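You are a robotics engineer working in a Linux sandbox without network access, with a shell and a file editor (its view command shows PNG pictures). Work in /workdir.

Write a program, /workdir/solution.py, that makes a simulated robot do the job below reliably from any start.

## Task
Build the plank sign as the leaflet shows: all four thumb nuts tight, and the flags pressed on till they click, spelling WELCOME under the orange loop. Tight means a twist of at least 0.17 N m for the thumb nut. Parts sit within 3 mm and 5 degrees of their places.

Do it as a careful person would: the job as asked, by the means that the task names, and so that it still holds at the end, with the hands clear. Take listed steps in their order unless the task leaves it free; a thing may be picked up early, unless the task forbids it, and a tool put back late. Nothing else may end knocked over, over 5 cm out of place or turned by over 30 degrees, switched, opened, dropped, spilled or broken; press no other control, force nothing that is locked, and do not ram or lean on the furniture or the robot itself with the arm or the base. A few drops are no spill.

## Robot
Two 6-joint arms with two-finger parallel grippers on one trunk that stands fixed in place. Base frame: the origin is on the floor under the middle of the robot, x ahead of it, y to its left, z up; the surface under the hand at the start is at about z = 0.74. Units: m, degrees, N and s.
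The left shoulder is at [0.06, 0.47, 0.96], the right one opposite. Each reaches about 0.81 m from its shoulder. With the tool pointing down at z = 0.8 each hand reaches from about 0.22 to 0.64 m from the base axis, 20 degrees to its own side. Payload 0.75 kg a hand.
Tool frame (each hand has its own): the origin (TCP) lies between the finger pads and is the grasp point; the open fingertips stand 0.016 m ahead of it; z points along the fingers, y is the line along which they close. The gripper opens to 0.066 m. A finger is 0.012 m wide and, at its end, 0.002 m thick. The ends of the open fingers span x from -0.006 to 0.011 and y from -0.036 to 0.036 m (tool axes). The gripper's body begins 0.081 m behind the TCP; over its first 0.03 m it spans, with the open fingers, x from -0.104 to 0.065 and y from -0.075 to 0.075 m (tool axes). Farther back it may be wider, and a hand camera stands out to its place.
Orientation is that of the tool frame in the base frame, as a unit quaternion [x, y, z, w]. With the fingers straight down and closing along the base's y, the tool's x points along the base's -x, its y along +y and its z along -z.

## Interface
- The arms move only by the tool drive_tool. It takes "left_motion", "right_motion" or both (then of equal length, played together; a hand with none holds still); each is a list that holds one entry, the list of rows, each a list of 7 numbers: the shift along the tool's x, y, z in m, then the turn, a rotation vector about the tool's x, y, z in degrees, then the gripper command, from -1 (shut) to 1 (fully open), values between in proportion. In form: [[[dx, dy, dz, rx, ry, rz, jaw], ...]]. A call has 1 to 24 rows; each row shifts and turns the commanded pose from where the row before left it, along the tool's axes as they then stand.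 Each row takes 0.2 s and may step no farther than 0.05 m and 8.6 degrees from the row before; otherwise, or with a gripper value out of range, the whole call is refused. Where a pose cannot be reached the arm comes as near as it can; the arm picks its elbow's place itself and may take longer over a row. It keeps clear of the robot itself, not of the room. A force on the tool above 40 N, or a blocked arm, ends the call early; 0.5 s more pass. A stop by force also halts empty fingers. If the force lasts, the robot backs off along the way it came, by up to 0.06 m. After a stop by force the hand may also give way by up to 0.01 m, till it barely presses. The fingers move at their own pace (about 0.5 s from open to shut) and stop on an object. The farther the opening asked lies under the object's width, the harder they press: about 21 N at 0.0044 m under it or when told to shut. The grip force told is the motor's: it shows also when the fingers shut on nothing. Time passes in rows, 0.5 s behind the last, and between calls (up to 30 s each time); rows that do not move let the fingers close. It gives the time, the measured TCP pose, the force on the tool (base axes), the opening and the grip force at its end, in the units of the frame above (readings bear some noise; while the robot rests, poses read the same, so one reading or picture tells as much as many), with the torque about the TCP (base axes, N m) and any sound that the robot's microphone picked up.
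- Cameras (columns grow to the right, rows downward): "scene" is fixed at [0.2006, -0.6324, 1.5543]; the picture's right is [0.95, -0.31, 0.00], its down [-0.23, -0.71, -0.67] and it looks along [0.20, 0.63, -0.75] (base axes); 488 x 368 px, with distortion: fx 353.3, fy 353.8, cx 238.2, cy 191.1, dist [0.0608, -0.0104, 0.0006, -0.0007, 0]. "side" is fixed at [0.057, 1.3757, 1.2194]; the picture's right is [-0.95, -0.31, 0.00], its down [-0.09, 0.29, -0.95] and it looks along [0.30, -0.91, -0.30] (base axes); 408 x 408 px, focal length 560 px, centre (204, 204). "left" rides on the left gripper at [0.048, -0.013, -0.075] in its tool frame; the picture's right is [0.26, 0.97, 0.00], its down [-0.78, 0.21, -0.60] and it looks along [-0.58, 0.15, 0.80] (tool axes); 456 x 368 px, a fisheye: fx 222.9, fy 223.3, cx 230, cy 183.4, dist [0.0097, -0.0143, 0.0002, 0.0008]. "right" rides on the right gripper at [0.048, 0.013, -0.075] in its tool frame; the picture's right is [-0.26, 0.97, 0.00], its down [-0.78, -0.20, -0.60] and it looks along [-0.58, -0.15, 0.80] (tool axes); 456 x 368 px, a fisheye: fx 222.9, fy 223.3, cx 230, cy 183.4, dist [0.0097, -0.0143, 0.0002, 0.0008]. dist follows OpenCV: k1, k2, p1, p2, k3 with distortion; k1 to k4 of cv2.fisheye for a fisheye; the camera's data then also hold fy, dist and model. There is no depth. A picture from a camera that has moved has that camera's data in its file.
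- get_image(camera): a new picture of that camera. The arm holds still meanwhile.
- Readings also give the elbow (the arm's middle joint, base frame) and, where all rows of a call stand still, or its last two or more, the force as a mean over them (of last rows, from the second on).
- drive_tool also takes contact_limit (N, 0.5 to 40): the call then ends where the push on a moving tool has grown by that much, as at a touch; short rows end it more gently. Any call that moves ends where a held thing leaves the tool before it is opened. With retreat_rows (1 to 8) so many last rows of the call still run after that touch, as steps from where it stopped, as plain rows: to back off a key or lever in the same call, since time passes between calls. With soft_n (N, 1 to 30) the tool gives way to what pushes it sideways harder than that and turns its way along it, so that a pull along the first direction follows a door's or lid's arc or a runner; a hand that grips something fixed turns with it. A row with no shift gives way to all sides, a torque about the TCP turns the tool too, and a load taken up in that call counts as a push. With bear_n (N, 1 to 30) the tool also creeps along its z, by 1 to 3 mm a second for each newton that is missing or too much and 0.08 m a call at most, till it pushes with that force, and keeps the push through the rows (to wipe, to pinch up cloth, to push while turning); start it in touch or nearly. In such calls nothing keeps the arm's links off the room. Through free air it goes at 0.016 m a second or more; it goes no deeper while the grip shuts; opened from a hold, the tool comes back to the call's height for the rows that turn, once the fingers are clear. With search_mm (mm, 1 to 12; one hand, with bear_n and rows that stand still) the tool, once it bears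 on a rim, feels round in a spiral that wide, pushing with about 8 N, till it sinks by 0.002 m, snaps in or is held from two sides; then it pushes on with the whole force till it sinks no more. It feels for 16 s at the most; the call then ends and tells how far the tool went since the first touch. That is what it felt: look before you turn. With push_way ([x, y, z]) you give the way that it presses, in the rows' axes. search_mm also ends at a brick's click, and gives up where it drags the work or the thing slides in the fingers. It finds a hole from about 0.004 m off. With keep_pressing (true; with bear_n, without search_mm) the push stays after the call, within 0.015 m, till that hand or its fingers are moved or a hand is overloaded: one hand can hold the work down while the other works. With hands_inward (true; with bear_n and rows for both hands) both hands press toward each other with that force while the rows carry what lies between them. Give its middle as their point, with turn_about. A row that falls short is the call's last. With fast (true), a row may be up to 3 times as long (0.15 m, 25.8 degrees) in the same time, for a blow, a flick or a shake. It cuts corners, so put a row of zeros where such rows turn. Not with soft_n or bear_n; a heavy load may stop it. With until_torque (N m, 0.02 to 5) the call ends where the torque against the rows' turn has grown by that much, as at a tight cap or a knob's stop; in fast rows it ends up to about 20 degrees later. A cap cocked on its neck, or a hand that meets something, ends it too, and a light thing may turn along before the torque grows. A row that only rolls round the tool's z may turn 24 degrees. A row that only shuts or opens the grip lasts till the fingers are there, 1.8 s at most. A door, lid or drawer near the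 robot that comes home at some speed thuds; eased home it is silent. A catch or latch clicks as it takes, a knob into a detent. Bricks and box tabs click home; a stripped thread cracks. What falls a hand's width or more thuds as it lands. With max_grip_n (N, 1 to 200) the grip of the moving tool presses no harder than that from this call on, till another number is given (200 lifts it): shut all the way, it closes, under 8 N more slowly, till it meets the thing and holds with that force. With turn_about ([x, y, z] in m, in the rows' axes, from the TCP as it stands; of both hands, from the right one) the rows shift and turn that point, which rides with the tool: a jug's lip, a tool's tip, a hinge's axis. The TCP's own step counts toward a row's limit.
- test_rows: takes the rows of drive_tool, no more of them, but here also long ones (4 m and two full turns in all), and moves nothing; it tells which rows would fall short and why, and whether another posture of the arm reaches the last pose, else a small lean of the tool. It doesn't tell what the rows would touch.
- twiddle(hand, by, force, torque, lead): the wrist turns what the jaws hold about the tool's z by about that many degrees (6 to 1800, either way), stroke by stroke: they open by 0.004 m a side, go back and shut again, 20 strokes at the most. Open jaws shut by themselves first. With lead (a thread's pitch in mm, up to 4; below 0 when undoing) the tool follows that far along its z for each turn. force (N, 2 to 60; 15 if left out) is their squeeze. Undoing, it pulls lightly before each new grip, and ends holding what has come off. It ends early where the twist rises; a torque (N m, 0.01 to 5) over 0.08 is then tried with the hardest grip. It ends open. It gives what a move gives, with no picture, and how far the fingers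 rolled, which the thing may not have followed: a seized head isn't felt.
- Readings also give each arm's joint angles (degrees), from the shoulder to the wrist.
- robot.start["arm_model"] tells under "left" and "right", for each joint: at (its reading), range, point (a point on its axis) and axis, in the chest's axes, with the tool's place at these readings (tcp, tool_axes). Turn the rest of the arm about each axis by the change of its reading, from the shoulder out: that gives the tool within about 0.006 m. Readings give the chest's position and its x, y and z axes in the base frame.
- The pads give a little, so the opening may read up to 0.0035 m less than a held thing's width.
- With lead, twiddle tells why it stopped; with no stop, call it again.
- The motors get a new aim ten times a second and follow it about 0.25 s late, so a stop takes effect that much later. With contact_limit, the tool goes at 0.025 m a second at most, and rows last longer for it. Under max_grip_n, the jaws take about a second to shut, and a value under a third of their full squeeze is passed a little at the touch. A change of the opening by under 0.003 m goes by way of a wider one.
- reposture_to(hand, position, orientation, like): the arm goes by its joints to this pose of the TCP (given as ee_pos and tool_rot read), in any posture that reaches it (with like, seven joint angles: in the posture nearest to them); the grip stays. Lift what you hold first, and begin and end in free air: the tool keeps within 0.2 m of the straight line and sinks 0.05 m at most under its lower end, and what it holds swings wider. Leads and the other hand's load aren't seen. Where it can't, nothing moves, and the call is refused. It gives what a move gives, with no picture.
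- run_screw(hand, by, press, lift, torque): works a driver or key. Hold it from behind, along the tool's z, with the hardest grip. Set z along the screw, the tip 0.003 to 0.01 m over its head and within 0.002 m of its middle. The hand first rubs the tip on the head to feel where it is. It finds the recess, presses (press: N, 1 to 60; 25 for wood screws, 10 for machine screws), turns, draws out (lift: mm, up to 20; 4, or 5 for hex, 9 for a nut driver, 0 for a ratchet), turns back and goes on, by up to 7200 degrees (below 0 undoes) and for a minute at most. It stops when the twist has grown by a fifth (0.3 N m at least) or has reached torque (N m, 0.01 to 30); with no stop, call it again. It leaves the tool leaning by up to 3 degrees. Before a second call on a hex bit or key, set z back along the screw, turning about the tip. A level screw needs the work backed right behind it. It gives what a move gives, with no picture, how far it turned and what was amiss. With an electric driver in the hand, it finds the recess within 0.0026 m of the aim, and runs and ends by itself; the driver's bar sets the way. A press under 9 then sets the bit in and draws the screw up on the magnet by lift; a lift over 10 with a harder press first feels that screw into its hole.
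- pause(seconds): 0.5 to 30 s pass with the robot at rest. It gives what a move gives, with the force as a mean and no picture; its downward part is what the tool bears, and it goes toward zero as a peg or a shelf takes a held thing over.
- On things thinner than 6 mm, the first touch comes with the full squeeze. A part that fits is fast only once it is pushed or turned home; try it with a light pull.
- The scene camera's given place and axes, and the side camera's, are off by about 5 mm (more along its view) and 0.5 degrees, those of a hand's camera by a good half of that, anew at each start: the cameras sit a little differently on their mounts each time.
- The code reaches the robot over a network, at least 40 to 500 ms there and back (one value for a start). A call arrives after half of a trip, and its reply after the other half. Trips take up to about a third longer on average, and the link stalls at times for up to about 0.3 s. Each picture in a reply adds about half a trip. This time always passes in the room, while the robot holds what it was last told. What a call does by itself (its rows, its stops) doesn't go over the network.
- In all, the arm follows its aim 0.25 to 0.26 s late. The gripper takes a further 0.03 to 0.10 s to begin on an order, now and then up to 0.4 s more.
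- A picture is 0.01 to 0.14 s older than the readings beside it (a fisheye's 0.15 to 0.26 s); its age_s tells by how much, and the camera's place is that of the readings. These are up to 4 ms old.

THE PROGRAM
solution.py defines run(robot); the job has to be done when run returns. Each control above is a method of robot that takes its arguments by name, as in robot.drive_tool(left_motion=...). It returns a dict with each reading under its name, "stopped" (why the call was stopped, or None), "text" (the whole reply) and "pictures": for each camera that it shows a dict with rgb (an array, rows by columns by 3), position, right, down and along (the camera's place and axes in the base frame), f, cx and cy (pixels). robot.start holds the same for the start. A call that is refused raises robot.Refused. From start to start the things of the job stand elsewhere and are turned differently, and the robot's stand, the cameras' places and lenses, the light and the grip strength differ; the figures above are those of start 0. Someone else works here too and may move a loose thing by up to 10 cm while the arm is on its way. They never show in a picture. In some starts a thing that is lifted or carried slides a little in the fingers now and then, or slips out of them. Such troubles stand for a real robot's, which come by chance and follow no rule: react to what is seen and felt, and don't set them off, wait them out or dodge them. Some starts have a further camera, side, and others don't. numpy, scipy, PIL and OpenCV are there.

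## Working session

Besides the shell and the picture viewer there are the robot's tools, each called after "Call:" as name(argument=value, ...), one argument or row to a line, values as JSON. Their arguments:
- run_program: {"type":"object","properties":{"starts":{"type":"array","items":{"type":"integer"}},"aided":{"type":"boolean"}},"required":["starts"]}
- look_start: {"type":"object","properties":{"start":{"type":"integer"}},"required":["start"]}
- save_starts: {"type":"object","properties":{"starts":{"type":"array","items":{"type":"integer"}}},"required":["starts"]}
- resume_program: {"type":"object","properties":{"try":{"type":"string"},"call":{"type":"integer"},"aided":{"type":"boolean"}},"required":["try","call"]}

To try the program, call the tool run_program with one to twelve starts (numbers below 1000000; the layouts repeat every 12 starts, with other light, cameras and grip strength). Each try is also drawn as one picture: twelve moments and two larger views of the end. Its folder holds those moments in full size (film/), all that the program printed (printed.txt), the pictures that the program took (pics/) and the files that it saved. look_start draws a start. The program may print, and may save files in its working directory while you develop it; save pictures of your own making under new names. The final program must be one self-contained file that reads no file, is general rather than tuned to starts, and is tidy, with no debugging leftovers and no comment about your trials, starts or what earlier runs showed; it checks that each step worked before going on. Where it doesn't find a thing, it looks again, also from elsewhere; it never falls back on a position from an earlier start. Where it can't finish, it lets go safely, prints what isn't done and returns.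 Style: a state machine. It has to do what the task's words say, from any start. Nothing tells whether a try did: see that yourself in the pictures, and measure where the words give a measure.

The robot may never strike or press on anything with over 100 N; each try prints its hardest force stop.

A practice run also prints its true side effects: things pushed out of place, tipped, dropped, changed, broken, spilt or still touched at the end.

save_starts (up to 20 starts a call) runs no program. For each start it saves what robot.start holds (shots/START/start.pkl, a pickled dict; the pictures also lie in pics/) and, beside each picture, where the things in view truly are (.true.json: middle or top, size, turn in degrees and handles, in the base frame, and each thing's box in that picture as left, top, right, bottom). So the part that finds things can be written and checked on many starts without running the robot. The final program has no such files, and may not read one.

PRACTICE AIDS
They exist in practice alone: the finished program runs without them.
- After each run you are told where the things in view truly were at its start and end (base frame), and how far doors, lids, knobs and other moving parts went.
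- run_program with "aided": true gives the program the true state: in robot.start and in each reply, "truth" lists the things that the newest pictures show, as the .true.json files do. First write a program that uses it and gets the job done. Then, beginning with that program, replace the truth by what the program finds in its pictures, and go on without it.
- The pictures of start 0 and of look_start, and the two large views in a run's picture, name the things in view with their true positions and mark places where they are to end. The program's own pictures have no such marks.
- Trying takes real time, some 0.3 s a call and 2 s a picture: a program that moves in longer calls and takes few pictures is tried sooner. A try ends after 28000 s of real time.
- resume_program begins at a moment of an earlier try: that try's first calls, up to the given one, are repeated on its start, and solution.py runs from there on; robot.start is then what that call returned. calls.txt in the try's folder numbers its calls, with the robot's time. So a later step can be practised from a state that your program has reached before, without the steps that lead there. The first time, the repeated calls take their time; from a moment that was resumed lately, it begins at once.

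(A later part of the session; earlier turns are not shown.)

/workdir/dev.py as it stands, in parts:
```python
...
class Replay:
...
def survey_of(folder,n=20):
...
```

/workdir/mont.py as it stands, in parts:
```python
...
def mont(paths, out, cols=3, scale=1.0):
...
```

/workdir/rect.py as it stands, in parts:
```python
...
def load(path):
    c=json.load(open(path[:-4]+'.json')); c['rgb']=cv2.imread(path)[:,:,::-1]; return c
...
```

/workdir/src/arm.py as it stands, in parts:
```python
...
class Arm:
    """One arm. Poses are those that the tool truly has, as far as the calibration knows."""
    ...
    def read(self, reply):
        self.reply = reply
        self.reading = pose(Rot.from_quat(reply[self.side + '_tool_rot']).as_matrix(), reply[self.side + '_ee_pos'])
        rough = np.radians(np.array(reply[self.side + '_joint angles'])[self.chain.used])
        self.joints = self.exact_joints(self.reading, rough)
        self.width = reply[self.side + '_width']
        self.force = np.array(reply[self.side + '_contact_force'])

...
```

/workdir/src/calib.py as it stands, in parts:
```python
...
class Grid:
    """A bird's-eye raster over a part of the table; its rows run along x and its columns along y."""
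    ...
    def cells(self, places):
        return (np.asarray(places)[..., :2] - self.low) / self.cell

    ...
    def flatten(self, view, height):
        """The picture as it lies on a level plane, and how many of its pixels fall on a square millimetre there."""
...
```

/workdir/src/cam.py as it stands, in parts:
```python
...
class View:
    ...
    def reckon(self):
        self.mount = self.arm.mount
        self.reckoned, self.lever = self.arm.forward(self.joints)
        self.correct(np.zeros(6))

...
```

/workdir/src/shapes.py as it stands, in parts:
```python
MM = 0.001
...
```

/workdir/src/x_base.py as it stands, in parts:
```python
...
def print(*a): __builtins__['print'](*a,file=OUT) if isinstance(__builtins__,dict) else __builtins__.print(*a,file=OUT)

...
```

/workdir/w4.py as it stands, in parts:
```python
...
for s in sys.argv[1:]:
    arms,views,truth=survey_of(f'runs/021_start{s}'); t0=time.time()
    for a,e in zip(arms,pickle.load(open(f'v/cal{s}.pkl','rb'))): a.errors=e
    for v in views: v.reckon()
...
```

```bash
cd /workdir && cat src/x_base.py src/x5b.py src/x6.py src/x10.py src/x11.py src/x12.py src/x13.py
```

```text
import pickle, time
np.set_printoptions(precision=2,suppress=True,linewidth=200)
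SC=np.array([MM]*3+[DEG]*3)
CALIBRATION = np.r_[[3 * DEG] * 6, [3 * MM] * 3, [1 * MM] * 3]
LOG=[]
OUT=open('out.txt','w',buffering=1)
def print(*a): __builtins__['print'](*a,file=OUT) if isinstance(__builtins__,dict) else __builtins__.print(*a,file=OUT)

class Spy:
    def __init__(s,r): s.r=r; s.start=r.start; s.Refused=r.Refused; s.truth=r.start.get('truth'); s.say=False; LOG.append(dict(kind='start',start=r.start))
    def __getattr__(s,n):
        def f(**k):
            o=getattr(s.r,n)(**k)
            if 'truth' in o and n=='get_image': s.truth=o['truth']
            LOG.append(dict(kind=n,args=k,reply=o))
            t=' ; '.join(x for x in o['text'].split('\n') if not x.startswith(('left_','right_','clock','chest','left joints','right joints','stops so far','stopped in')))
            if n!='get_image' and (t or o['stopped']): print('  >',n,t,'|',o['stopped'])
            return o
        return f
def truth_things(truth):
    out=[]
    for t in truth:
        n=t['name']; x,y,z=t['centre']; yaw=t['yaw']; top=t['foot_top_z'][1]
        if 'board' in n: T=flat(x,y,.754,yaw)@pose(None,(0,-.0205,0)); s=BOARD
        elif 'black' in n: T=flat(x,y,top-.0075,yaw)@pose(None,(-.0085,0,0)); s=ARROW
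        elif 'plank' in n: T=flat(x,y,top,yaw); s=PLANK
        elif 'strap' in n: T=flat(x,y,top,yaw+90); s=STRAP
        elif 'nut' in n: T=flat(x,y,top,yaw); s=NUT
        else: T=flat(x,y,top,yaw); s=FLAG
        if t['tilt']: continue
        th=Thing(n,s); th.expect(T,3,3,.5,.05,.05,1); th.true=T
        out.append(th)
    return out
SURVEY={'left':[(.36,.06,-20),(.46,.17,-30),(.50,.38,0),(.50,.62,0),(.33,.62,0),(.33,.36,0),(.42,.32,-90),(.40,.2,70)],
        'right':[(.36,-.06,20),(.46,-.17,30),(.50,-.42,0),(.33,-.42,0),(.33,-.22,0),(.40,-.25,90),(.40,-.2,-70)]}
def park(a): a.move(down([.3,.45*a.outward,.98]),.045)
def survey(robot):
    arms={h:Arm(robot,h) for h in('left','right')}; views={}
    park(arms['right'])
    for h,a in arms.items():
        views[h]=[]
        for x,y,yaw in SURVEY[h]:
            try: a.move(down([x,y,.92],yaw,-15),.045)
            except Trouble as e: print(e); continue
            views[h].append(a.picture())
        park(a)
    return arms,views
def calibrate(arms,views,things):
    for h,a in arms.items():
        sh=mount_shift(views[h]); a.mount=pose(None,sh)@a.nominal_mount
        keep=[t.spread for t in things]
        for t in things: t.spread=t.spread*.02
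        for v in views[h]: v.reckon(); v.spread=SC*[.7,.7,.7,.15,.15,.15]
        a.errors+=adjust(views[h],things,(30,20,12,8,5),shared={a:CALIBRATION})[a]
        for t,k in zip(things,keep): t.spread=k
        for v in views[h]: v.reckon()
    c=adjust(views['left']+views['right'],things,(6,4,3),shared={a:CALIBRATION for a in arms.values()})
    for a in arms.values():
        a.errors+=c[a]; print(a.side,'mount',(a.mount-a.nominal_mount)[:3,3]/MM,a.errors[:6]/DEG,a.errors[6:]/MM)
    print([(t.name[:6],round(float(t.match),2)) for t in things])
def save(): pickle.dump(LOG,open('log.pkl','wb'))
def setup(robot):
    robot=Spy(robot); arms,views=survey(robot); things=truth_things(robot.start['truth']); t=time.time(); calibrate(arms,views,things); print('cal s',time.time()-t)
    return robot,arms['left'],arms['right'],things,{t.name:t for t in things}
def level(T): return flat(*T[:3,3],np.degrees(heading(T)))
def look(arm,things,others=(),reaches=(8,5,3,3),spread=(6,6,2,.25,.25,3),watcher=None):
    v=arm.picture(); vs=[v]
    if watcher:
        w=watcher.picture(); vs.append(w); old=getattr(watcher,'last',None)
        if old is not None and np.abs(old.joints-w.joints).max()<.05*DEG: w.reckoned=old.tool; w.spread=SC*[2,2,1.5,.2,.2,.2]
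        else: w.spread=SC*[4,4,3,.4,.4,.5]
        watcher.last=w
    for t in things:
        if t.parent is None: t.expect(level(t.local),*spread)
    adjust(vs,things,reaches,list(others)+arm.bodies)
    cv2.imwrite(f'o{len(LOG):04d}.jpg',np.hstack([draw(v) for v in vs]))
    return v
def draw(v,scale=2,gam=.8):
    im=np.ascontiguousarray(((v.rgb[:,:,::-1]/255)**gam*255*(0.55+0.45*v.clear[...,None])).astype(np.uint8)); im=cv2.resize(im,None,fx=scale,fy=scale,interpolation=cv2.INTER_CUBIC)
    for g in getattr(v,'groups',[]):
        u=v.project(apply(inv(v.T)@g.thing.seen_in(v),g.P))
        for p,h in zip((u+.5)*scale-.5,g.hit): cv2.circle(im,(int(p[0]*16),int(p[1]*16)),12,(255,255,0) if h else (0,0,255),-1,cv2.LINE_AA,4)
    return im
def pick(arm,t,things,grasp,opening=OPENING):
    """grasp: tool pose in the thing's frame"""
    arm.jaw=2*opening/OPENING-1
    arm.move(pose(None,UP*.06)@t.T@grasp); look(arm,[t],things,(14,8,4,3))
    for h,lee in((.018,LOOSE),(.010,LOOSE*.6)):
        arm.settle(pose(None,UP*h)@level(t.T)@grasp,lee); v=look(arm,[t],things); print('pick',t.name,round(t.match,2),difference(v.tool,level(t.T)@grasp)/SC,t.error/SC)
    arm.settle(level(t.T)@grasp,LOOSE*.7); rel=inv(arm.tool)@t.T; print('at grasp',difference(arm.tool,level(t.T)@grasp)/SC,arm.force)
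    arm.grip(0); print('width',arm.width,arm.reply[arm.side+'_gripper_force'],difference(arm.tool,level(t.T)@grasp)/SC)
    t.parent=arm; arm.held=t
    return rel
FINE=SC*[.35,.35,.8,.3,.3,.1]
def grasp_of(depth,yaw=0,tilt=0,x=3.5*MM): return pose(None,(0,0,-depth))@down((0,0,0),yaw,tilt)@pose(None,(-x,0,-TIP))
def choose(arms,t,dest,grasps):
    best=None
    for a in arms:
        for g in grasps:
            qs=[a.posture(pose(None,UP*h)@T@g) for T in (level(t.T),dest) for h in (0,.06)]
            if all(q is not None for q in qs):
                c=max(abs(q[5]) for q in qs)/20+max(a.stretch(T@g) for T in (t.T,dest))
                if best is None or c<best[0]: best=(c,a,g)
    return best[1:] if best else (None,None)
def lift_(a,t,things,g,opening=OPENING):
    rel=pick(a,t,things,g,opening)
    rel[1,3]=0
    t.expect(rel,1.5,.7,1,1,1,3 if t.shape is not NUT else .01)
    a.shift(UP*(.81-t.T[2,3]+t.shape.height-.008)); look(a,[t],things); print('in hand',round(t.match,2),difference(t.local,inv(g))/SC,t.error/SC)
def align(a,t,B,things,seat,h,watcher=None,lee=FINE):
    mounted=[p for p in things if p.parent is B]
    want=lambda h: level(B.T)@pose(None,UP*h)@seat@inv(t.local)
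    a.move(want(.81-(B.T@seat)[2,3]+t.shape.height-.008)); look(a,[B,t]+mounted,things,(14,8,4,3),watcher=watcher)
    a.move(want(h+.004))
    for i in range(10):
        v=look(a,[B,t]+mounted,things,watcher=watcher)
        e=difference(B.T@pose(None,UP*h)@seat@inv(t.local),v.tool)
        print(' ',i,round(B.match,2),round(t.match,2),'err',e/SC)
        if (np.abs(e)<lee*1.6).all(): break
        a.nudge(e,lee)
    a.resume(a.lead)
def sink(a,t,B,things,seat,steps,watcher=None):
    T0=a.tool; mounted=[p for p in things if p.parent is B]
    for d in steps:
        a.shift(-UP*d*MM,.001); v=look(a,[B,t]+mounted,things,watcher=watcher)
        print('  down',d,difference(a.tool,T0)[:3]/MM,a.force,'rel',difference(inv(B.T)@t.seen_in(v),seat)/SC)
    return difference(inv(B.T)@t.seen_in(v),seat)
def leave(a,t,B,things,seat,width):
    a.grip(width); t.parent=B; a.held=None; t.expect(seat,1,1,3,1,.5,2); t.mounted=True
    a.shift(UP*.045); a.grip(OPENING); mounted=[p for p in things if p.parent is B]
    look(a,[B]+mounted,things); print('placed',t.name,round(t.match,2),difference(t.local,seat)/SC); t.expect(t.local,.3,.3,.3,.1,.1,.3)
def run(robot):
    try: go(robot)
    finally: save()
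def rest(robot,L,R,things,N,B):
    for name,y,top in (('purple plank',ROW,STUD_HEIGHT),('black plank',0,DOWEL_HEIGHT),('green plank',-ROW,STUD_HEIGHT)):
        P=N[name]; seat=flat(0,y,8*MM); a,g=choose([L],P,B.T@seat,[grasp_of(6*MM,y) for y in (0,180)])
        R.move(down([B.T[0,3]+.045,B.T[1,3]-.235,.86],0,-10))
        lift_(L,P,things,g); align(L,P,B,things,seat,top+.002,R)
        r=sink(L,P,B,things,seat,(4,3,3),R)
        if r[2]>top-.003: print('NOT IN'); L.shift(UP*.02); return
        L.shift(-UP*max(r[2]-(.001 if y>0 else .008),0),.003); leave(L,P,B,things,seat,.05)
    park(R)
    straps=[t for t in things if t.shape is STRAP]
    for P,s in zip(straps,(1,-1)):
        seat=flat(s*END,0,13*MM,90); G=[grasp_of(4.5*MM,y) for y in (0,180)]
        a,g=choose([L],P,B.T@seat,G)
        if a is None:
            mid=flat(B.T[0,3]-.042,0,.754+.013,90)
            a,g=choose([L],P,mid,G); lift_(L,P,things,g,.04); L.move(pose(None,UP*.04)@mid@inv(P.local)); look(L,[B]+[p for p in things if p.parent is B],things)
            mid=flat(B.T[0,3]-.042,0,B.T[2,3]+.013,90); L.settle(pose(None,UP*.001)@mid@inv(P.local)); L.grip(.035); P.local=mid; P.parent=None; L.shift(UP*.06); park(L)
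            a,g=choose([R],P,B.T@seat,G)
        lift_(a,P,things,g,.04); align(a,P,B,things,seat,.011,lee=SC*[.35,.35,.8,.4,.4,.3]); r=sink(a,P,B,things,seat,(4,3,3))
        if r[2]>.006: print('NOT IN'); a.shift(UP*.02); return
        leave(a,P,B,things,seat,.03)
    park(L)
    nuts=sorted([t for t in things if t.shape is NUT],key=lambda t:R.stretch(t.T@FLIP))
    for P,k in zip(nuts,(1,-1)):
        seat=flat(-END,k*ROW,26*MM); P.local=flat(*P.T[:3,3],-90)
        a,g=choose([R],P,B.T@seat@flat(0,0,0,180),[grasp_of(10*MM,y,0,0) for y in (90,)]); seat=seat@flat(0,0,0,180)
        lift_(a,P,things,g,.045); align(a,P,B,things,seat,.011,lee=SC*[.3,.3,.8,.3,.3,3]); r=sink(a,P,B,things,seat,(2,2,2))
        for n in range(3):
            T0=a.tool; r=robot.twiddle(hand=a.side,by=1800,force=15,torque=.22,lead=1.0); a.read(r); a.resume(); print('twiddled',difference(a.tool,T0)/SC,a.width,a.force)
            if 'tight' in r['text'] or 'rose' in r['text'] or r['stopped']: break
        leave(a,P,B,things,seat,.04)
    for name,k in (('orange letter flag',-3),('cream letter flag',-2),('purple letter flag',-1)):
        P=N[name]; seat=flat(k*PEG_PITCH,0,20*MM); a,g=choose([R],P,B.T@seat,[grasp_of(8*MM,y) for y in (90,-90)])
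        if a is None: print('skip',name); continue
        lift_(a,P,things,g); align(a,P,B,things,seat,.0095,lee=SC*[.35,.35,.8,.4,.4,.6]); r=sink(a,P,B,things,seat,(4,3,3,3,3)); a.shift(UP*.005)
        leave(a,P,B,things,seat,.056)
    park(R); robot.get_image(camera='scene')
def trail(T,pin,to,c=.14):
    out=[]
    n=int(np.linalg.norm(to-apply(T,pin))/.004)+1
    for k in range(n):
        p=apply(T,pin); r=(p-T[:3,3])[:2]; d=((to-p)/(n-k))[:2]; t=np.array([-r[1],r[0]])
        f=np.linalg.solve(np.eye(2)+np.outer(t,t)/c**2,d)
        T=shifted(T,np.r_[f,0,0,0,t@f/c**2]); out.append(T)
    return out
def btruth(robot):
    for t in robot.truth:
        if 'board' in t['name']: return flat(*t['centre'][:2],.754,t['yaw'])@pose(None,(0,-.0205,0))
def show(T): return np.r_[T[:2,3]/MM,heading(T)/DEG]
def pull(robot,a,B,things,pin,goal):
    p=apply(B.T,pin); out=p-a.shoulder; yaw=np.degrees(np.arctan2(out[1],out[0]))
    for tilt in (0,10,20,30,40):
        G=pose(None,p+UP*.005)@down((0,0,0),yaw,tilt)@pose(None,(-3.5*MM,0,-TIP))
        if a.posture(G) is not None and a.posture(pose(None,UP*.06)@G) is not None: break
    g=inv(B.T)@G; print('tilt',tilt)
    pick(a,B,things,g,.04); B.parent=None; a.held=None
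    to=apply(goal,pin); to[2]=p[2]
    path=trail(level(B.T),pin,to); z=a.target[2,3]
    for T in path[14::15]+path[-1:]:
        G=T@g; G[2,3]=z
        ok=a.move(G,.005); a.picture(); print(ok,'pred',show(T),'true',show(btruth(robot)),a.force,a.width,(a.tool[2,3]-z)/MM)
        if not ok: break
    a.grip(.04); B.local=btruth(robot); a.shift(UP*.06); look(a,[B],things,(14,8,4,3)); print('board',B.match,difference(B.T,goal)/SC); park(a)
def go(robot):
    robot,L,R,things,N=setup(robot)
    B=N['sign backing board']
    goal=flat(.35,.07,.754,90)
    pull(robot,R,B,things,np.array([-END,ROW,0]),flat(.35,.10,.754,90))
    pull(robot,L,B,things,np.array([END,ROW,0]),goal)
    rest(robot,L,R,things,N,B)
def ends(B,t,v,seat):
    rel=inv(B.T)@t.seen_in(v)
    return [(apply(rel,[*h,0])-apply(seat,[*h,0]))/MM for h in (t.shape.holes or [(0,0)])]
def tr(robot,name):
    return [(t['foot_top_z']) for t in robot.truth if t['name']==name]
def wiggle(a,depth,radius,yaw,chunks,period=12):
    T0=a.target; rows=22*chunks; base=a.force[2]
    for c in range(chunks):
        path=[]; q=a.goal
        for k in range(22*c+1,22*c+23):
            ph=2*np.pi*k/period; env=min(1,(rows-k)/3)
            tilt=env*radius/(WRIST+TIP)*np.sin(ph)*np.array([np.cos(ph*.22),np.sin(ph*.22),0])
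            T=pose(None,-UP*depth*k/rows)@T0@pose(None,(0,0,-WRIST))@pose(rotation(tilt+UP*yaw*env*k/rows*np.sin(ph*1.37)))@pose(None,(0,0,WRIST))
            q=a.inverse(T,q); path.append(q)
        if not a.follow(path) or a.force[2]-base>8: break
    return c
def hover(a,t,B,seat,hs):
    H=np.array(t.shape.holes or [(0,0)]); span=H[-1,0]-H[0,0]
    tilt=(hs[0]-hs[-1])/span if span else 0
    G=level(B.T)@pose(None,UP*np.mean(hs))@seat@pose(rotation([0,tilt,0]))
    if t.shape is NUT: G=G@flat(0,0,0,np.degrees(heading(inv(G)@t.T)))
    return G@inv(t.local)
def see(a,t,B,things,seat,W,reaches=(10,6,4,3)):
    v=look(a,[B,t]+[p for p in things if p.parent is B],things,reaches,watcher=W)
    return np.array(ends(B,t,v,seat))[[0,-1]]
def centre(a,t,B,things,seat,hs,W,lee):
    for i in range(4):
        a.creep(hover(a,t,B,seat,hs),lee*1.3); e=see(a,t,B,things,seat,W)
        if np.linalg.norm(e[:,:2],axis=1).max()<1.2 and np.abs(e[:,2]-np.array(hs)/MM).max()<2.5: break
    return e

def rest(robot,L,R,things,N,B):
    name,y,tip='purple plank',ROW,STUD_HEIGHT
    P=N[name]; seat=flat(0,y,8*MM); g=grasp_of(5*MM,180); P.local=P.local@flat(0,0,0,180)
    W=B.T@seat@pose(None,(-.245,0,0)); R.jaw=-.9
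    R.move(down([W[0,3]+.015,W[1,3],.85],0,0))
    lift_(L,P,things,g); t=P; a=L; W=R; lee=FINE
    t.expected=t.local.copy(); t.spread=SC*[1.5,.5,.7,1,6,1]
    a.move(hover(a,t,B,seat,[.048]*2)); see(a,t,B,things,seat,W,(14,8,4,3))
    for k in range(12):
        S=k%3; hs=np.array([[5,13],[5,13],[6,6]][S])*MM+tip
        a.move(hover(a,t,B,seat,hs+.002)); see(a,t,B,things,seat,W); e0=centre(a,t,B,things,seat,hs,W,lee)
        L.shift(-UP*(e0[:,2].min()-24)*MM,.0015); z0=tr(robot,name); e1=see(a,t,B,things,seat,W)
        if S==0: c=wiggle(L,.012,2.5*MM,.8*DEG,6)
        if S==1: c=wiggle(L,.012,4*MM,1.2*DEG,6)
        if S==2: c=wiggle(L,.008,4*MM,1.2*DEG,5)
        e=see(a,t,B,things,seat,W,(14,10,6,4,3))
        print('S',S,c,'from',*e1.round(1),'to',*e.round(1),tr(robot,name),L.force[2],round(B.match,2),round(P.match,2),(difference(P.local,P.expected)/SC)[[0,2,4]])
        L.shift(UP*(tip+.014-e[:,2].mean()*MM),.004); see(a,t,B,things,seat,W,(14,10,6,4,3))
def ncalls(): return len(LOG)-1
def txt(a): return [x for x in a.reply['text'].split('\n') if not x.startswith(('left_','right_','clock','chest','left joints','right joints','stops so far'))]
def thread_plank(robot,a,t,B,things,seat,tip,W,lee=FINE):
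    t.expected=t.local.copy(); t.spread=SC*[1.5,.5,.7,1,6,1]
    a.move(hover(a,t,B,seat,[.048]*2)); e=see(a,t,B,things,seat,W,(14,8,4,3))
    for k in range(8):
        inn=e[:,2]<tip/MM-2.5
        if inn.all(): return e
        if inn.any():
            hs=np.where(inn,tip-.008,tip+.003); a.move(hover(a,t,B,seat,hs),.003); e0=centre(a,t,B,things,seat,hs,W,lee)
            c=wiggle(a,max(min(.008,e0[:,2].mean()*MM-.006),.002),3*MM,1.2*DEG,4)
        else:
            hs=np.array([5,13])*MM+tip
            a.move(hover(a,t,B,seat,hs+.002),.01); see(a,t,B,things,seat,W); e0=centre(a,t,B,things,seat,hs,W,lee)
            a.shift(-UP*(e0[:,2].min()*MM-tip-.002),.0015)
            c=wiggle(a,.012,4*MM,1.2*DEG,6)
        e=see(a,t,B,things,seat,W,(14,10,6,4,3))
        print('try',inn,c,'from',*e0.round(1),'to',*e.round(1),tr(robot,t.name),a.force,round(B.match,2),round(t.match,2))
def thread_small(robot,a,t,B,things,seat,tip,lee,how,W=None,bear=4):
    hs=[tip+.005]*2
    a.move(hover(a,t,B,seat,[tip+.009]*2),.01); see(a,t,B,things,seat,W); e0=centre(a,t,B,things,seat,hs,W,lee)
    f=a.force[2]; T0=a.tool
    if how==0:
        a.shift(-UP*(e0[:,2].mean()*MM-tip+.002),.0015); e1=see(a,t,B,things,seat,W); a.drive(a.still(3),bear_n=bear,search_mm=5); a.resume(); c=txt(a)
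    else:
        a.shift(-UP*(e0[:,2].mean()*MM-tip-.001),.0015); e1=see(a,t,B,things,seat,W); c=wiggle(a,.007,3*MM,1.5*DEG*(t.shape is STRAP),4)
    e=see(a,t,B,things,seat,W,(14,10,6,4,3))
    print('try',how,'from',*e1.round(1),'to',*e.round(1),tr(robot,t.name),a.force,round(B.match,2),round(t.match,2),(difference(t.local,t.expected)/SC).round(1))
    return e
def leave(a,t,B,things,seat,width):
    a.grip(width); t.parent=B; a.held=None; t.expect(seat,1,1,3,1,.5,2 if t.shape is not NUT else .01); t.mounted=True
    a.shift(UP*.045); a.grip(OPENING); mounted=[p for p in things if p.parent is B]
    look(a,[B]+mounted,things,(12,8,5,3)); print('placed',t.name,round(t.match,2),difference(t.local,seat)/SC,'call',ncalls()); t.expect(t.local,.3,.3,.3,.1,.1,.3)
def planks(robot,L,R,things,N,B):
    for name,y,top in (('purple plank',ROW,STUD_HEIGHT),('black plank',0,DOWEL_HEIGHT),('green plank',-ROW,STUD_HEIGHT)):
        P=N[name]; seat=flat(0,y,8*MM); g=grasp_of(5*MM,0)
        if P.shape is PLANK: g=grasp_of(5*MM,180); P.local=P.local@flat(0,0,0,180)
        W=B.T@seat@pose(None,(-.245,0,0)); R.jaw=-.9
        R.move(down([W[0,3]+.015,W[1,3],.85],0,0))
        lift_(L,P,things,g); e=thread_plank(robot,L,P,B,things,seat,top,R)
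        if e is None: return False
        low=.001 if y>0 else .0075
        if e[:,2].mean()*MM>low: L.move(hover(L,P,B,seat,[low,low]),.003)
        leave(L,P,B,things,seat,.05); print(tr(robot,name))
        if tr(robot,name)[0][0]>.756: return False
    park(R); return True
def straps(robot,L,R,things,N,B,trials=6):
    for P,s in zip([t for t in things if t.shape is STRAP],(1,-1)):
        seat=flat(s*END,0,13*MM,90); G=[grasp_of(4.5*MM,y) for y in (0,180)]
        a,g=choose([L],P,B.T@seat,G)
        if a is None:
            mid=flat(B.T[0,3]-.042,0,.754+.013,90)
            a,g=choose([L],P,mid,G); lift_(L,P,things,g,.04); L.move(pose(None,UP*.04)@mid@inv(P.local)); look(L,[B]+[p for p in things if p.parent is B],things)
            mid=flat(B.T[0,3]-.042,0,B.T[2,3]+.013,90); L.settle(pose(None,UP*.001)@mid@inv(P.local)); L.grip(.035); P.local=mid; P.parent=None; L.shift(UP*.06); park(L)
            a,g=choose([R],P,B.T@seat,G)
        lift_(a,P,things,g,.04); P.expected=P.local.copy(); P.spread=SC*[1.5,.5,.7,1,6,1]
        a.move(hover(a,P,B,seat,[.04]*2)); see(a,P,B,things,seat,None,(14,8,4,3))
        for k in range(trials+4):
            e=thread_small(robot,a,P,B,things,seat,.014,SC*[.35,.35,.8,.4,.4,.3],k%2)
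            if k>=trials-1 and (e[:,2]<11).all(): break
            a.shift(UP*(.022-e[:,2].mean()*MM),.003)
        else: return False
        a.move(hover(a,P,B,seat,[.001]*2),.003); leave(a,P,B,things,seat,.03); print(tr(robot,P.name))
    park(L); return True
def nuts(robot,L,R,things,N,B):
    for P,k in zip(sorted([t for t in things if t.shape is NUT],key=lambda t:R.stretch(t.T@FLIP)),(1,-1)):
        seat=flat(-END,k*ROW,26*MM,-90); P.local=flat(*P.T[:3,3],0)
        a,g=R,grasp_of(10*MM,0,0,0)
        lift_(a,P,things,g,.045); P.expected=P.local.copy(); P.spread=SC*[1.5,.5,.7,1,6,.01]
        a.move(hover(a,P,B,seat,[.04]*2)); see(a,P,B,things,seat,None,(14,8,4,3))
        print('before nut',ncalls())
        thread_small(robot,a,P,B,things,seat,.009,SC*[.3,.3,.8,.3,.3,3],int(k<0))
        for n in range(4):
            T0=a.tool; r=robot.twiddle(hand=a.side,by=1800,force=15,torque=.22,lead=1.0); a.read(r); a.resume(); a.picture(); print('twiddled',difference(a.tool,T0)/SC,a.width,a.force,tr(robot,P.name),show(btruth(robot)))
            if 'tight' in r['text'] or 'rose' in r['text'] or r['stopped']: break
        leave(a,P,B,things,seat,.04)
def flags(robot,L,R,things,N,B):
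    for name,k in (('orange letter flag',-3),('cream letter flag',-2),('purple letter flag',-1)):
        P=N[name]; seat=flat(k*PEG_PITCH,0,20*MM); a,g=choose([R],P,B.T@seat,[grasp_of(8*MM,y) for y in (90,-90)])
        if a is None: print('skip',name); continue
        lift_(a,P,things,g); P.expected=P.local.copy(); P.spread=SC*[1.5,.5,.7,1,6,1]
        a.move(hover(a,P,B,seat,[.04]*2)); see(a,P,B,things,seat,None,(14,8,4,3))
        thread_small(robot,a,P,B,things,seat,.0075,SC*[.35,.35,.8,.4,.4,.6],0,bear=15); a.shift(UP*.002)
        leave(a,P,B,things,seat,.056); print(tr(robot,name))
def rest(robot,L,R,things,N,B):
    if planks(robot,L,R,things,N,B) and straps(robot,L,R,things,N,B):
        nuts(robot,L,R,things,N,B); flags(robot,L,R,things,N,B)
    park(R); robot.get_image(camera='scene')
import re
def resumed(robot,folder):
    old=pickle.load(open(folder+'/log.pkl','rb'))[0]['start']; robot=Spy(robot); robot.start=old
    arms={h:Arm(robot,h) for h in('left','right')}
    for l in open(folder+'/out.txt').read().split('\n')[:6]:
        if ' mount ' in l:
            n=np.array([float(x) for x in re.findall(r'-?\d+\.\d*',l)]); a=arms[l.split()[0]]
            a.mount=pose(None,n[:3]*MM)@a.nominal_mount; a.errors=np.r_[n[3:9]*DEG,n[9:]*MM]
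    r=robot.pause(seconds=.5)
    for a in arms.values(): a.read(r); a.resume()
    return robot,arms['left'],arms['right']
def snap(t,B,seat):
    t.parent=B; t.mounted=True; t.expect(seat,.3,.3,.05,.2,.03 if t.shape.radius>.1 else .2,.08 if t.shape.radius>.1 else .3 if t.shape is STRAP else 3 if t.shape is FLAG else .01)
def tq(a): return a.reply[a.side+'_wrist_torque'][2]
def roll(a,deg,step=23.5,still=0,**o):
    n=int(abs(deg)/step)+1; q0=a.joints[5]
    a.goal=a.goal.copy(); a.goal[5]+=deg*DEG*SG(a); a.aim=a.aim@pose(rotation(UP*deg*DEG))
    ok=a.drive([[0,0,0,0,0,deg/n,a.jaw]]*n+a.still(still),**o)
    return ok,(a.joints[5]-q0)/DEG*SG(a)
def SG(a): return np.sign(a.chain.axis[5]@a.chain.home[:3,2])
def go(robot):
    robot,L,R=resumed(robot,'/workdir/runs/019_start17')
    R.move(down([.36,-.25,.93],0,-10)); R.picture(); t1=robot.truth; robot.get_image(camera='scene')
    things=truth_things(robot.truth); N={t.name:t for t in things}; B=N['sign backing board']; B.local=btruth(robot)
    for n,y in (('purple plank',ROW),('black plank',0),('green plank',-ROW)): snap(N[n],B,flat(0,y,8*MM))
    things=[t for t in things if t.shape is not STRAP]
    for s in (1,-1): t=Thing('strap',STRAP); snap(t,B,flat(s*END,0,13*MM,90)); things.append(t)
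    a=R
    for P,k in zip(sorted([t for t in things if t.shape is NUT],key=lambda t:R.stretch(t.T@FLIP)),(1,-1)):
        seat=flat(-END,k*ROW,26*MM,-90); P.local=flat(*P.T[:3,3],0); g=grasp_of(10.5*MM,0,0,1*MM)
        rel=pick(a,P,things,g,.045); rel=pose(FLIP[:3,:3],[rel[0,3],0,rel[2,3]]); P.expect(rel,1.5,.5,.7,.3,.3,.01); a.shift(UP*.07); look(a,[P],things); print('in hand',P.match,difference(P.local,inv(g))/SC)
        a.move(hover(a,P,B,seat,[.04]*2)); see(a,P,B,things,seat,None,(14,8,4,3))
        for n in range(5):
            hs=[.014]*2; a.move(hover(a,P,B,seat,[.016]*2),.01); see(a,P,B,things,seat,None); e0=centre(a,P,B,things,seat,hs,None,SC*[.3,.3,.8,.3,.3,3])
            a.shift(-UP*(e0[:,2].mean()*MM-.010),.0015); e1=see(a,P,B,things,seat,None); f=a.force[2]; c=wiggle(a,.006,2.5*MM,0,3); e=see(a,P,B,things,seat,None)
            print('nut',c,e1[0].round(1),e[0].round(1),tr(robot,P.name),f,a.force[2],show(btruth(robot)),(difference(P.local,P.expected)/SC).round(1))
            if n<3: a.shift(UP*.012,.003)
            elif e[0,2]<7.5: break
        total=0
        for n in range(12):
            p0=a.tool[:3,3]
            ok,turned=roll(a,165-a.joints[5]/DEG*SG(a),until_torque=.08); total+=turned; t=tq(a); w=a.width; f=a.force
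            if ok: a.grip(.036); roll(a,-165-a.joints[5]/DEG*SG(a)); a.grip(0)
            e=see(a,P,B,things,seat,None)
            print('stroke',ok,round(turned),round(total),t,tq(a),w,a.width,f,(a.tool[:3,3]-p0)/MM,e[0].round(1),[z for z in tr(robot,P.name) if z[0]>.75],show(btruth(robot)))
            if not ok: break
        if k>0:
            for n in range(14):
                ok,turned=roll(a,2 if n<10 else 6,1,3); a.picture(); print('  tighten',round(turned,2),tq(a),a.force,show(btruth(robot)),[t['yaw'] for t in robot.truth if 'nut' in t['name'] and t['centre'][2]>.76])
        else:
            for n in range(2):
                T0=a.tool; r=robot.twiddle(hand=a.side,by=360,force=15,torque=.25,lead=1.0); a.read(r); a.resume(); a.picture(); print('twiddled',difference(a.tool,T0)/SC,a.width,a.force,tq(a),tr(robot,P.name),show(btruth(robot)))
        a.grip(.04); snap(P,B,seat); a.held=None; a.shift(UP*.04); a.grip(OPENING)
    for name,k in (('orange letter flag',-3),('cream letter flag',-2),('purple letter flag',-1),('green letter flag',0)):
        P=N[name]; seat=flat(k*PEG_PITCH,0,20*MM); a,g=choose([R],P,B.T@seat,[grasp_of(8*MM,y) for y in (90,-90)])
        if a is None: print('skip',name); continue
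        lift_(a,P,things,g); P.expected=P.local.copy(); P.spread=SC*[1.5,.5,.7,1,3,1]
        a.move(hover(a,P,B,seat,[.04]*2)); see(a,P,B,things,seat,None,(14,8,4,3))
        a.move(hover(a,P,B,seat,[.014]*2),.01); see(a,P,B,things,seat,None); e0=centre(a,P,B,things,seat,[.011]*2,None,SC*[.35,.35,.8,.4,.4,.6])
        for n in range(11):
            a.shift(-UP*.002,.001); e=see(a,P,B,things,seat,None); print(' press',e[0].round(1),a.force,tr(robot,name),show(btruth(robot)))
            if 'click' in a.reply['text'] or a.force[2]>25: break
        a.shift(UP*.004); a.grip(.056); snap(P,B,seat); a.held=None; a.shift(UP*.04); a.grip(OPENING); P.spread=SC*[2,2,1,1,1,5]; look(a,[B]+[p for p in things if p.parent is B],things); print('placed',difference(P.local,seat)/SC,tr(robot,name))
    park(R); robot.get_image(camera='scene')
SURVEY={'left':[(.33,.05,-20,-15),(.42,.06,-30,20),(.46,.17,-30,-10),(.40,.2,70,-15),(.50,.36,0,10),(.50,.60,0,10),(.44,.60,0,-15),(.33,.60,0,-15),(.44,.38,-90,-15),(.33,.33,0,-15)],
 'right':[(.33,-.05,20,-15),(.40,-.04,30,20),(.45,-.15,25,-10),(.40,-.2,-70,-15),(.50,-.17,10,20),(.50,-.40,0,20),(.46,-.42,0,-10),(.33,-.42,0,-15),(.42,-.30,90,-15),(.33,-.24,0,-15)]}
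def go(robot):
    robot=Spy(robot)
    arms={h:Arm(robot,h) for h in('left','right')}
    park(arms['right'])
    for h,a in arms.items():
        for x,y,yaw,pitch in SURVEY[h]:
            try: a.move(down([x,y,.92],yaw,pitch),.045)
            except Trouble as e: print(e); continue
            a.picture()
        park(a)
```

```bash
cd /workdir && ls v | head -80; ls runs/020_start17 runs/019_start17 | head -40; cat mont.py; cat lay.py
```

```text
T.pkl
a.png
b.png
cal0.pkl
cal1.pkl
cal10.pkl
cal11.pkl
cal2.pkl
cal2_0.pkl
cal2_1.pkl
cal2_10.pkl
cal2_11.pkl
cal2_2.pkl
cal2_3.pkl
cal2_4.pkl
cal2_5.pkl
cal2_6.pkl
cal2_7.pkl
cal2_8.pkl
cal2_9.pkl
cal3.pkl
cal4.pkl
cal5.pkl
cal6.pkl
cal7.pkl
cal8.pkl
cal9.pkl
e0.png
e1.png
e10.png
e11.png
e2.png
e3.png
e4.png
e5.png
e6.png
e7.png
e8.png
e9.png
m0.png
m1.png
m10.png
m11.png
m2.png
m3.png
m4.png
m5.png
m6.png
m7.png
m8.png
m9.png
o1.txt
o2.txt
runs/019_start17:
calls.txt
film
film.png
log.pkl
o0038.jpg
o0042.jpg
o0044.jpg
o0055.jpg
o0058.jpg
o0062.jpg
o0070.jpg
o0083.jpg
o0087.jpg
o0090.jpg
o0095.jpg
o0100.jpg
o0103.jpg
o0106.jpg
o0115.jpg
o0122.jpg
o0126.jpg
o0135.jpg
o0145.jpg
o0152.jpg
o0155.jpg
o0161.jpg
o0164.jpg
o0170.jpg
o0175.jpg
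o0178.jpg
o0183.jpg
o0185.jpg
o0190.jpg
o0193.jpg
o0196.jpg
o0201.jpg
o0210.jpg
o0214.jpg
o0217.jpg
import sys, cv2, numpy as np
def mont(paths, out, cols=3, scale=1.0):
    ims=[cv2.imread(p) if isinstance(p,str) else p for p in paths]
    ims=[cv2.resize(i,None,fx=scale,fy=scale,interpolation=cv2.INTER_CUBIC) for i in ims]
    h=max(i.shape[0] for i in ims); w=max(i.shape[1] for i in ims)
    rows=(len(ims)+cols-1)//cols
    M=np.zeros((rows*h,cols*w,3),np.uint8)
    for k,i in enumerate(ims):
        M[k//cols*h:k//cols*h+i.shape[0],k%cols*w:k%cols*w+i.shape[1]]=i
    cv2.imwrite(out,M)
if __name__=='__main__':
    mont(sys.argv[4:],sys.argv[1],int(sys.argv[2]),float(sys.argv[3]))
from dev import *
import json
ims=[]
for st in range(12):
    seen={}
    for f in glob.glob(f'shots/{st}/pics/*.true.json'):
        for t in json.load(open(f))['things']: seen[(t['name'],tuple(t['centre']))]=t
    im=np.full((330,620,3),255,np.uint8)
    px=lambda p:(np.stack([330-p[...,1]*450,(0.85-p[...,0])*450],-1)).round().astype(np.int32)
    for s in (.47,-.47):
        cv2.circle(im,tuple(px(np.array([.06,s]))),int(.575*450),(200,200,200),1)
    for t in seen.values():
        t=dict(t,tilt=0); th=truth_things([t])[0]
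        col={'purple':(160,0,120),'green':(0,160,0),'black':(0,0,0),'orange':(0,128,255),'end':(0,128,255),'cream':(150,200,200),'yellow':(0,220,220),'pink':(200,130,255),'thumb':(0,90,130),'sign':(90,130,170)}[t['name'].split()[0]]
        cv2.polylines(im,[px(apply(th.T,lift(th.shape.outline)))],True,col,1+(t['foot_top_z'][0]>.742))
        if th.shape is BOARD: cv2.circle(im,tuple(px(apply(th.T,[0,.08,0]))),9,(0,128,255),1)
    cv2.putText(im,str(st),(5,20),0,.7,(0,0,0),2); cv2.rectangle(im,(0,0),(619,329),(0,0,0),1)
    ims.append(im)
mont(ims,'v/a.png',3,1)
```

View /workdir/start0/pics/000_scene.png

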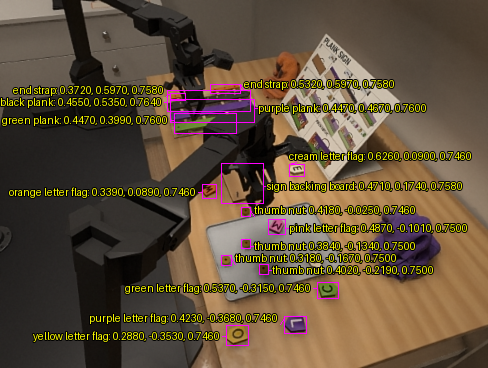

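```bash
cd /workdir && cat > w5.py <<'EOF'
exec(open('dev.py').read())
ims=[]
for s in range(12):
    arms,views,truth=survey_of(f'runs/021_start{s}')
    for a,e in zip(arms,pickle.load(open(f'v/cal{s}.pkl','rb'))): a.errors=e
    for v in views: v.reckon()
    g=Grid((.17,-.66),(.82,.80),2.2*MM); tot=1e-9; im=0
    for v in views:
        i,d=g.flatten(v,.75); d=d**2; im=im+i*d[...,None]; tot=tot+d
    im=(im/tot[...,None]); im=np.ascontiguousarray(((im/255).clip(0,1)**.7*255).astype(np.uint8)[:,:,::-1])
    for sy in (.47,-.47):
        c=g.cells([.06,sy]); cv2.circle(im,(int(c[1]),int(c[0])),int(.575/g.cell),(255,255,255),1)
    im=np.ascontiguousarray(im[::-1,::-1]); cv2.putText(im,str(s),(5,20),0,.7,(255,255,255),2)
    ims.append(im)
mont(ims,'v/a.png',3,1)
EOF
OMP_NUM_THREADS=1 python3 w5.py
```

```text
(no output)
```

View /workdir/v/a.png

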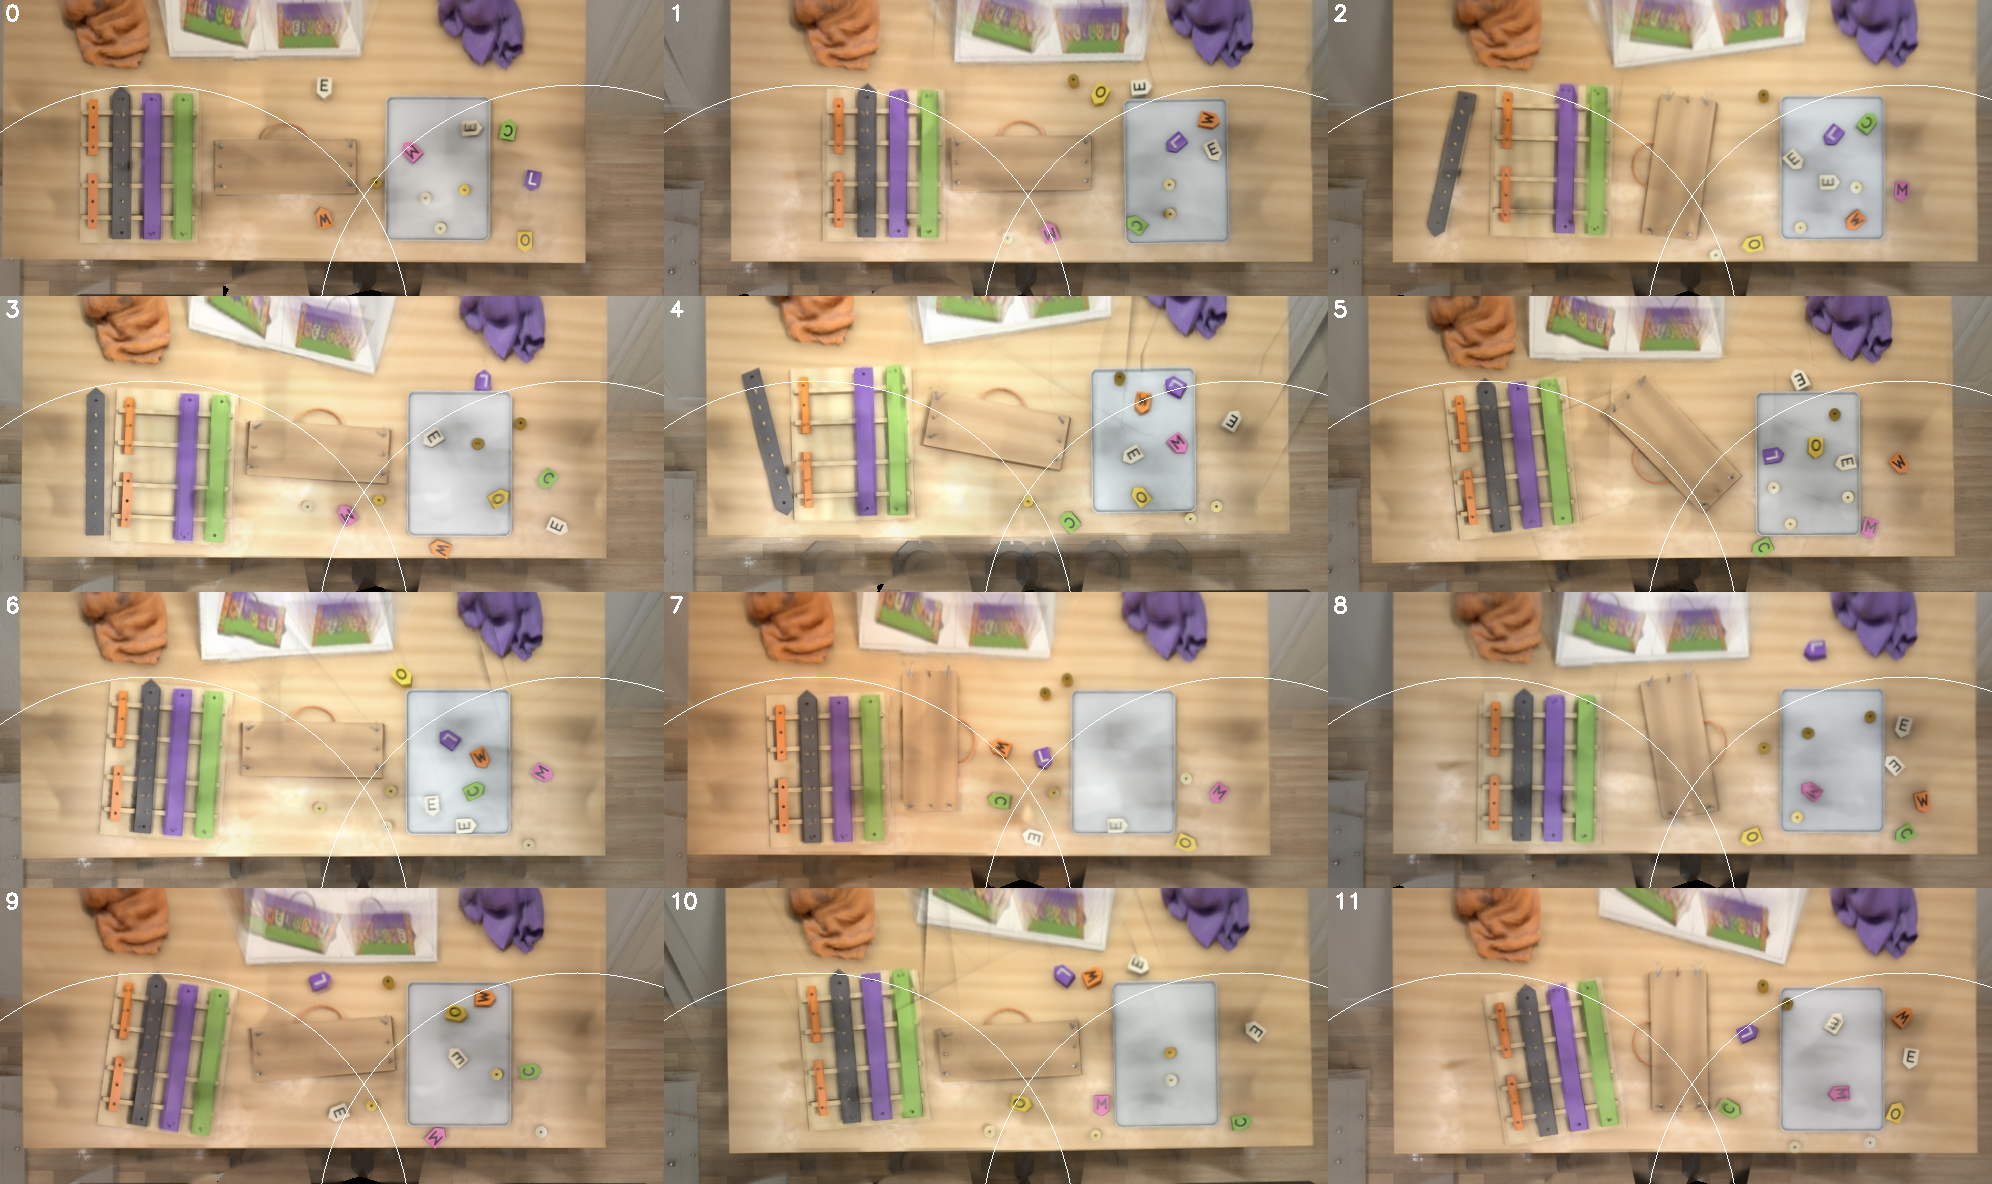

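```bash
cd /workdir && cat > w6.py <<'EOF'
exec(open('dev.py').read())
rp=Replay('runs/019_start17/log.pkl'); arms={h:Arm(rp,h) for h in('left','right')}
vs=[v for v in rp.views(arms)]
print(len(vs),[ (v.index,v.arm.side[0]) for v in vs if v.arm.side=='right'][-40:])
L=pickle.load(open('runs/020_start17/log.pkl','rb'))
P=[(i,l['reply']['pictures']['right']['rgb']) for i,l in enumerate(L) if l['kind']=='get_image' and l['args']['camera']=='right']
print([i for i,_ in P])
mont([np.ascontiguousarray(P[k][1][:,:,::-1]) for k in (5,12,len(P)-30,len(P)-12)],'v/a.png',2,2)
EOF
OMP_NUM_THREADS=1 python3 w6.py; ls -la --time-style=full-iso runs/021_start*/calls.txt runs/021_start*/log.pkl | cut -c30- | head -30; cat runs/021_start0/calls.txt | tail -3
```

```text
220 [(617, 'r'), (621, 'r'), (624, 'r'), (630, 'r'), (635, 'r'), (639, 'r'), (644, 'r'), (646, 'r'), (648, 'r'), (651, 'r'), (656, 'r'), (662, 'r'), (668, 'r'), (674, 'r'), (676, 'r'), (681, 'r'), (686, 'r'), (690, 'r'), (694, 'r'), (698, 'r'), (706, 'r'), (708, 'r'), (710, 'r'), (716, 'r'), (718, 'r'), (720, 'r'), (722, 'r'), (724, 'r'), (726, 'r'), (730, 'r'), (732, 'r'), (735, 'r'), (738, 'r'), (743, 'r'), (745, 'r'), (747, 'r'), (752, 'r'), (754, 'r'), (759, 'r'), (761, 'r')]
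[4, 7, 12, 15, 22, 24, 26, 32, 34, 38, 41, 49, 51, 55, 58, 60, 62, 66, 69, 71, 73, 77, 82, 87, 92, 97, 102, 107, 112, 114, 116, 118, 120, 122, 124, 126, 128, 130, 132, 134, 136, 138, 140, 142, 147, 151, 154, 159, 161, 163, 166, 168, 172, 175, 181, 183, 187, 190, 193, 195, 199, 202, 207, 209, 213, 218, 223, 225, 227, 229, 234, 239, 241, 245, 247, 249, 257, 266, 270, 279, 281, 286, 288, 293, 297, 302, 304, 306, 311, 316, 318, 320, 322, 324, 326, 328, 330, 332, 334, 336, 338, 343, 345, 348, 351, 357, 359, 361, 370, 378, 385, 394, 396, 398, 400, 402, 404, 406, 408, 410, 412, 414, 419, 421, 426, 429, 433, 435, 437, 442, 444, 446, 448, 450, 452, 454, 456, 458, 460, 462, 464]
 868 1970-01-01 00:00:00.000000000 +0000 runs/021_start0/calls.txt
5541 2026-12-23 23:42:00.037831316 +0000 runs/021_start0/log.pkl
 867 1970-01-01 00:00:00.000000000 +0000 runs/021_start1/calls.txt
5195 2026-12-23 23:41:43.861832043 +0000 runs/021_start1/log.pkl
 869 1970-01-01 00:00:00.000000000 +0000 runs/021_start10/calls.txt
5518 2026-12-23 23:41:29.933832668 +0000 runs/021_start10/log.pkl
 867 1970-01-01 00:00:00.000000000 +0000 runs/021_start11/calls.txt
5294 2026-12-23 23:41:55.705831511 +0000 runs/021_start11/log.pkl
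 867 1970-01-01 00:00:00.000000000 +0000 runs/021_start2/calls.txt
5277 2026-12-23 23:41:22.390790157 +0000 runs/021_start2/log.pkl
 868 1970-01-01 00:00:00.000000000 +0000 runs/021_start3/calls.txt
5743 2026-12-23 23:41:43.773832047 +0000 runs/021_start3/log.pkl
 867 1970-01-01 00:00:00.000000000 +0000 runs/021_start4/calls.txt
5461 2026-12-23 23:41:59.589831336 +0000 runs/021_start4/log.pkl
 867 1970-01-01 00:00:00.000000000 +0000 runs/021_start5/calls.txt
5424 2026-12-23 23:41:21.365833053 +0000 runs/021_start5/log.pkl
 867 1970-01-01 00:00:00.000000000 +0000 runs/021_start6/calls.txt
5408 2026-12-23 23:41:19.653833130 +0000 runs/021_start6/log.pkl
 867 1970-01-01 00:00:00.000000000 +0000 runs/021_start7/calls.txt
5512 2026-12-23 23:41:41.801832135 +0000 runs/021_start7/log.pkl
 867 1970-01-01 00:00:00.000000000 +0000 runs/021_start8/calls.txt
5333 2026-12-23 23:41:58.593831381 +0000 runs/021_start8/log.pkl
 867 1970-01-01 00:00:00.000000000 +0000 runs/021_start9/calls.txt
5531 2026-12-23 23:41:35.605832414 +0000 runs/021_start9/log.pkl
41 70.0 s drive_tool
42 70.3 s get_image
43 72.6 s drive_tool
```

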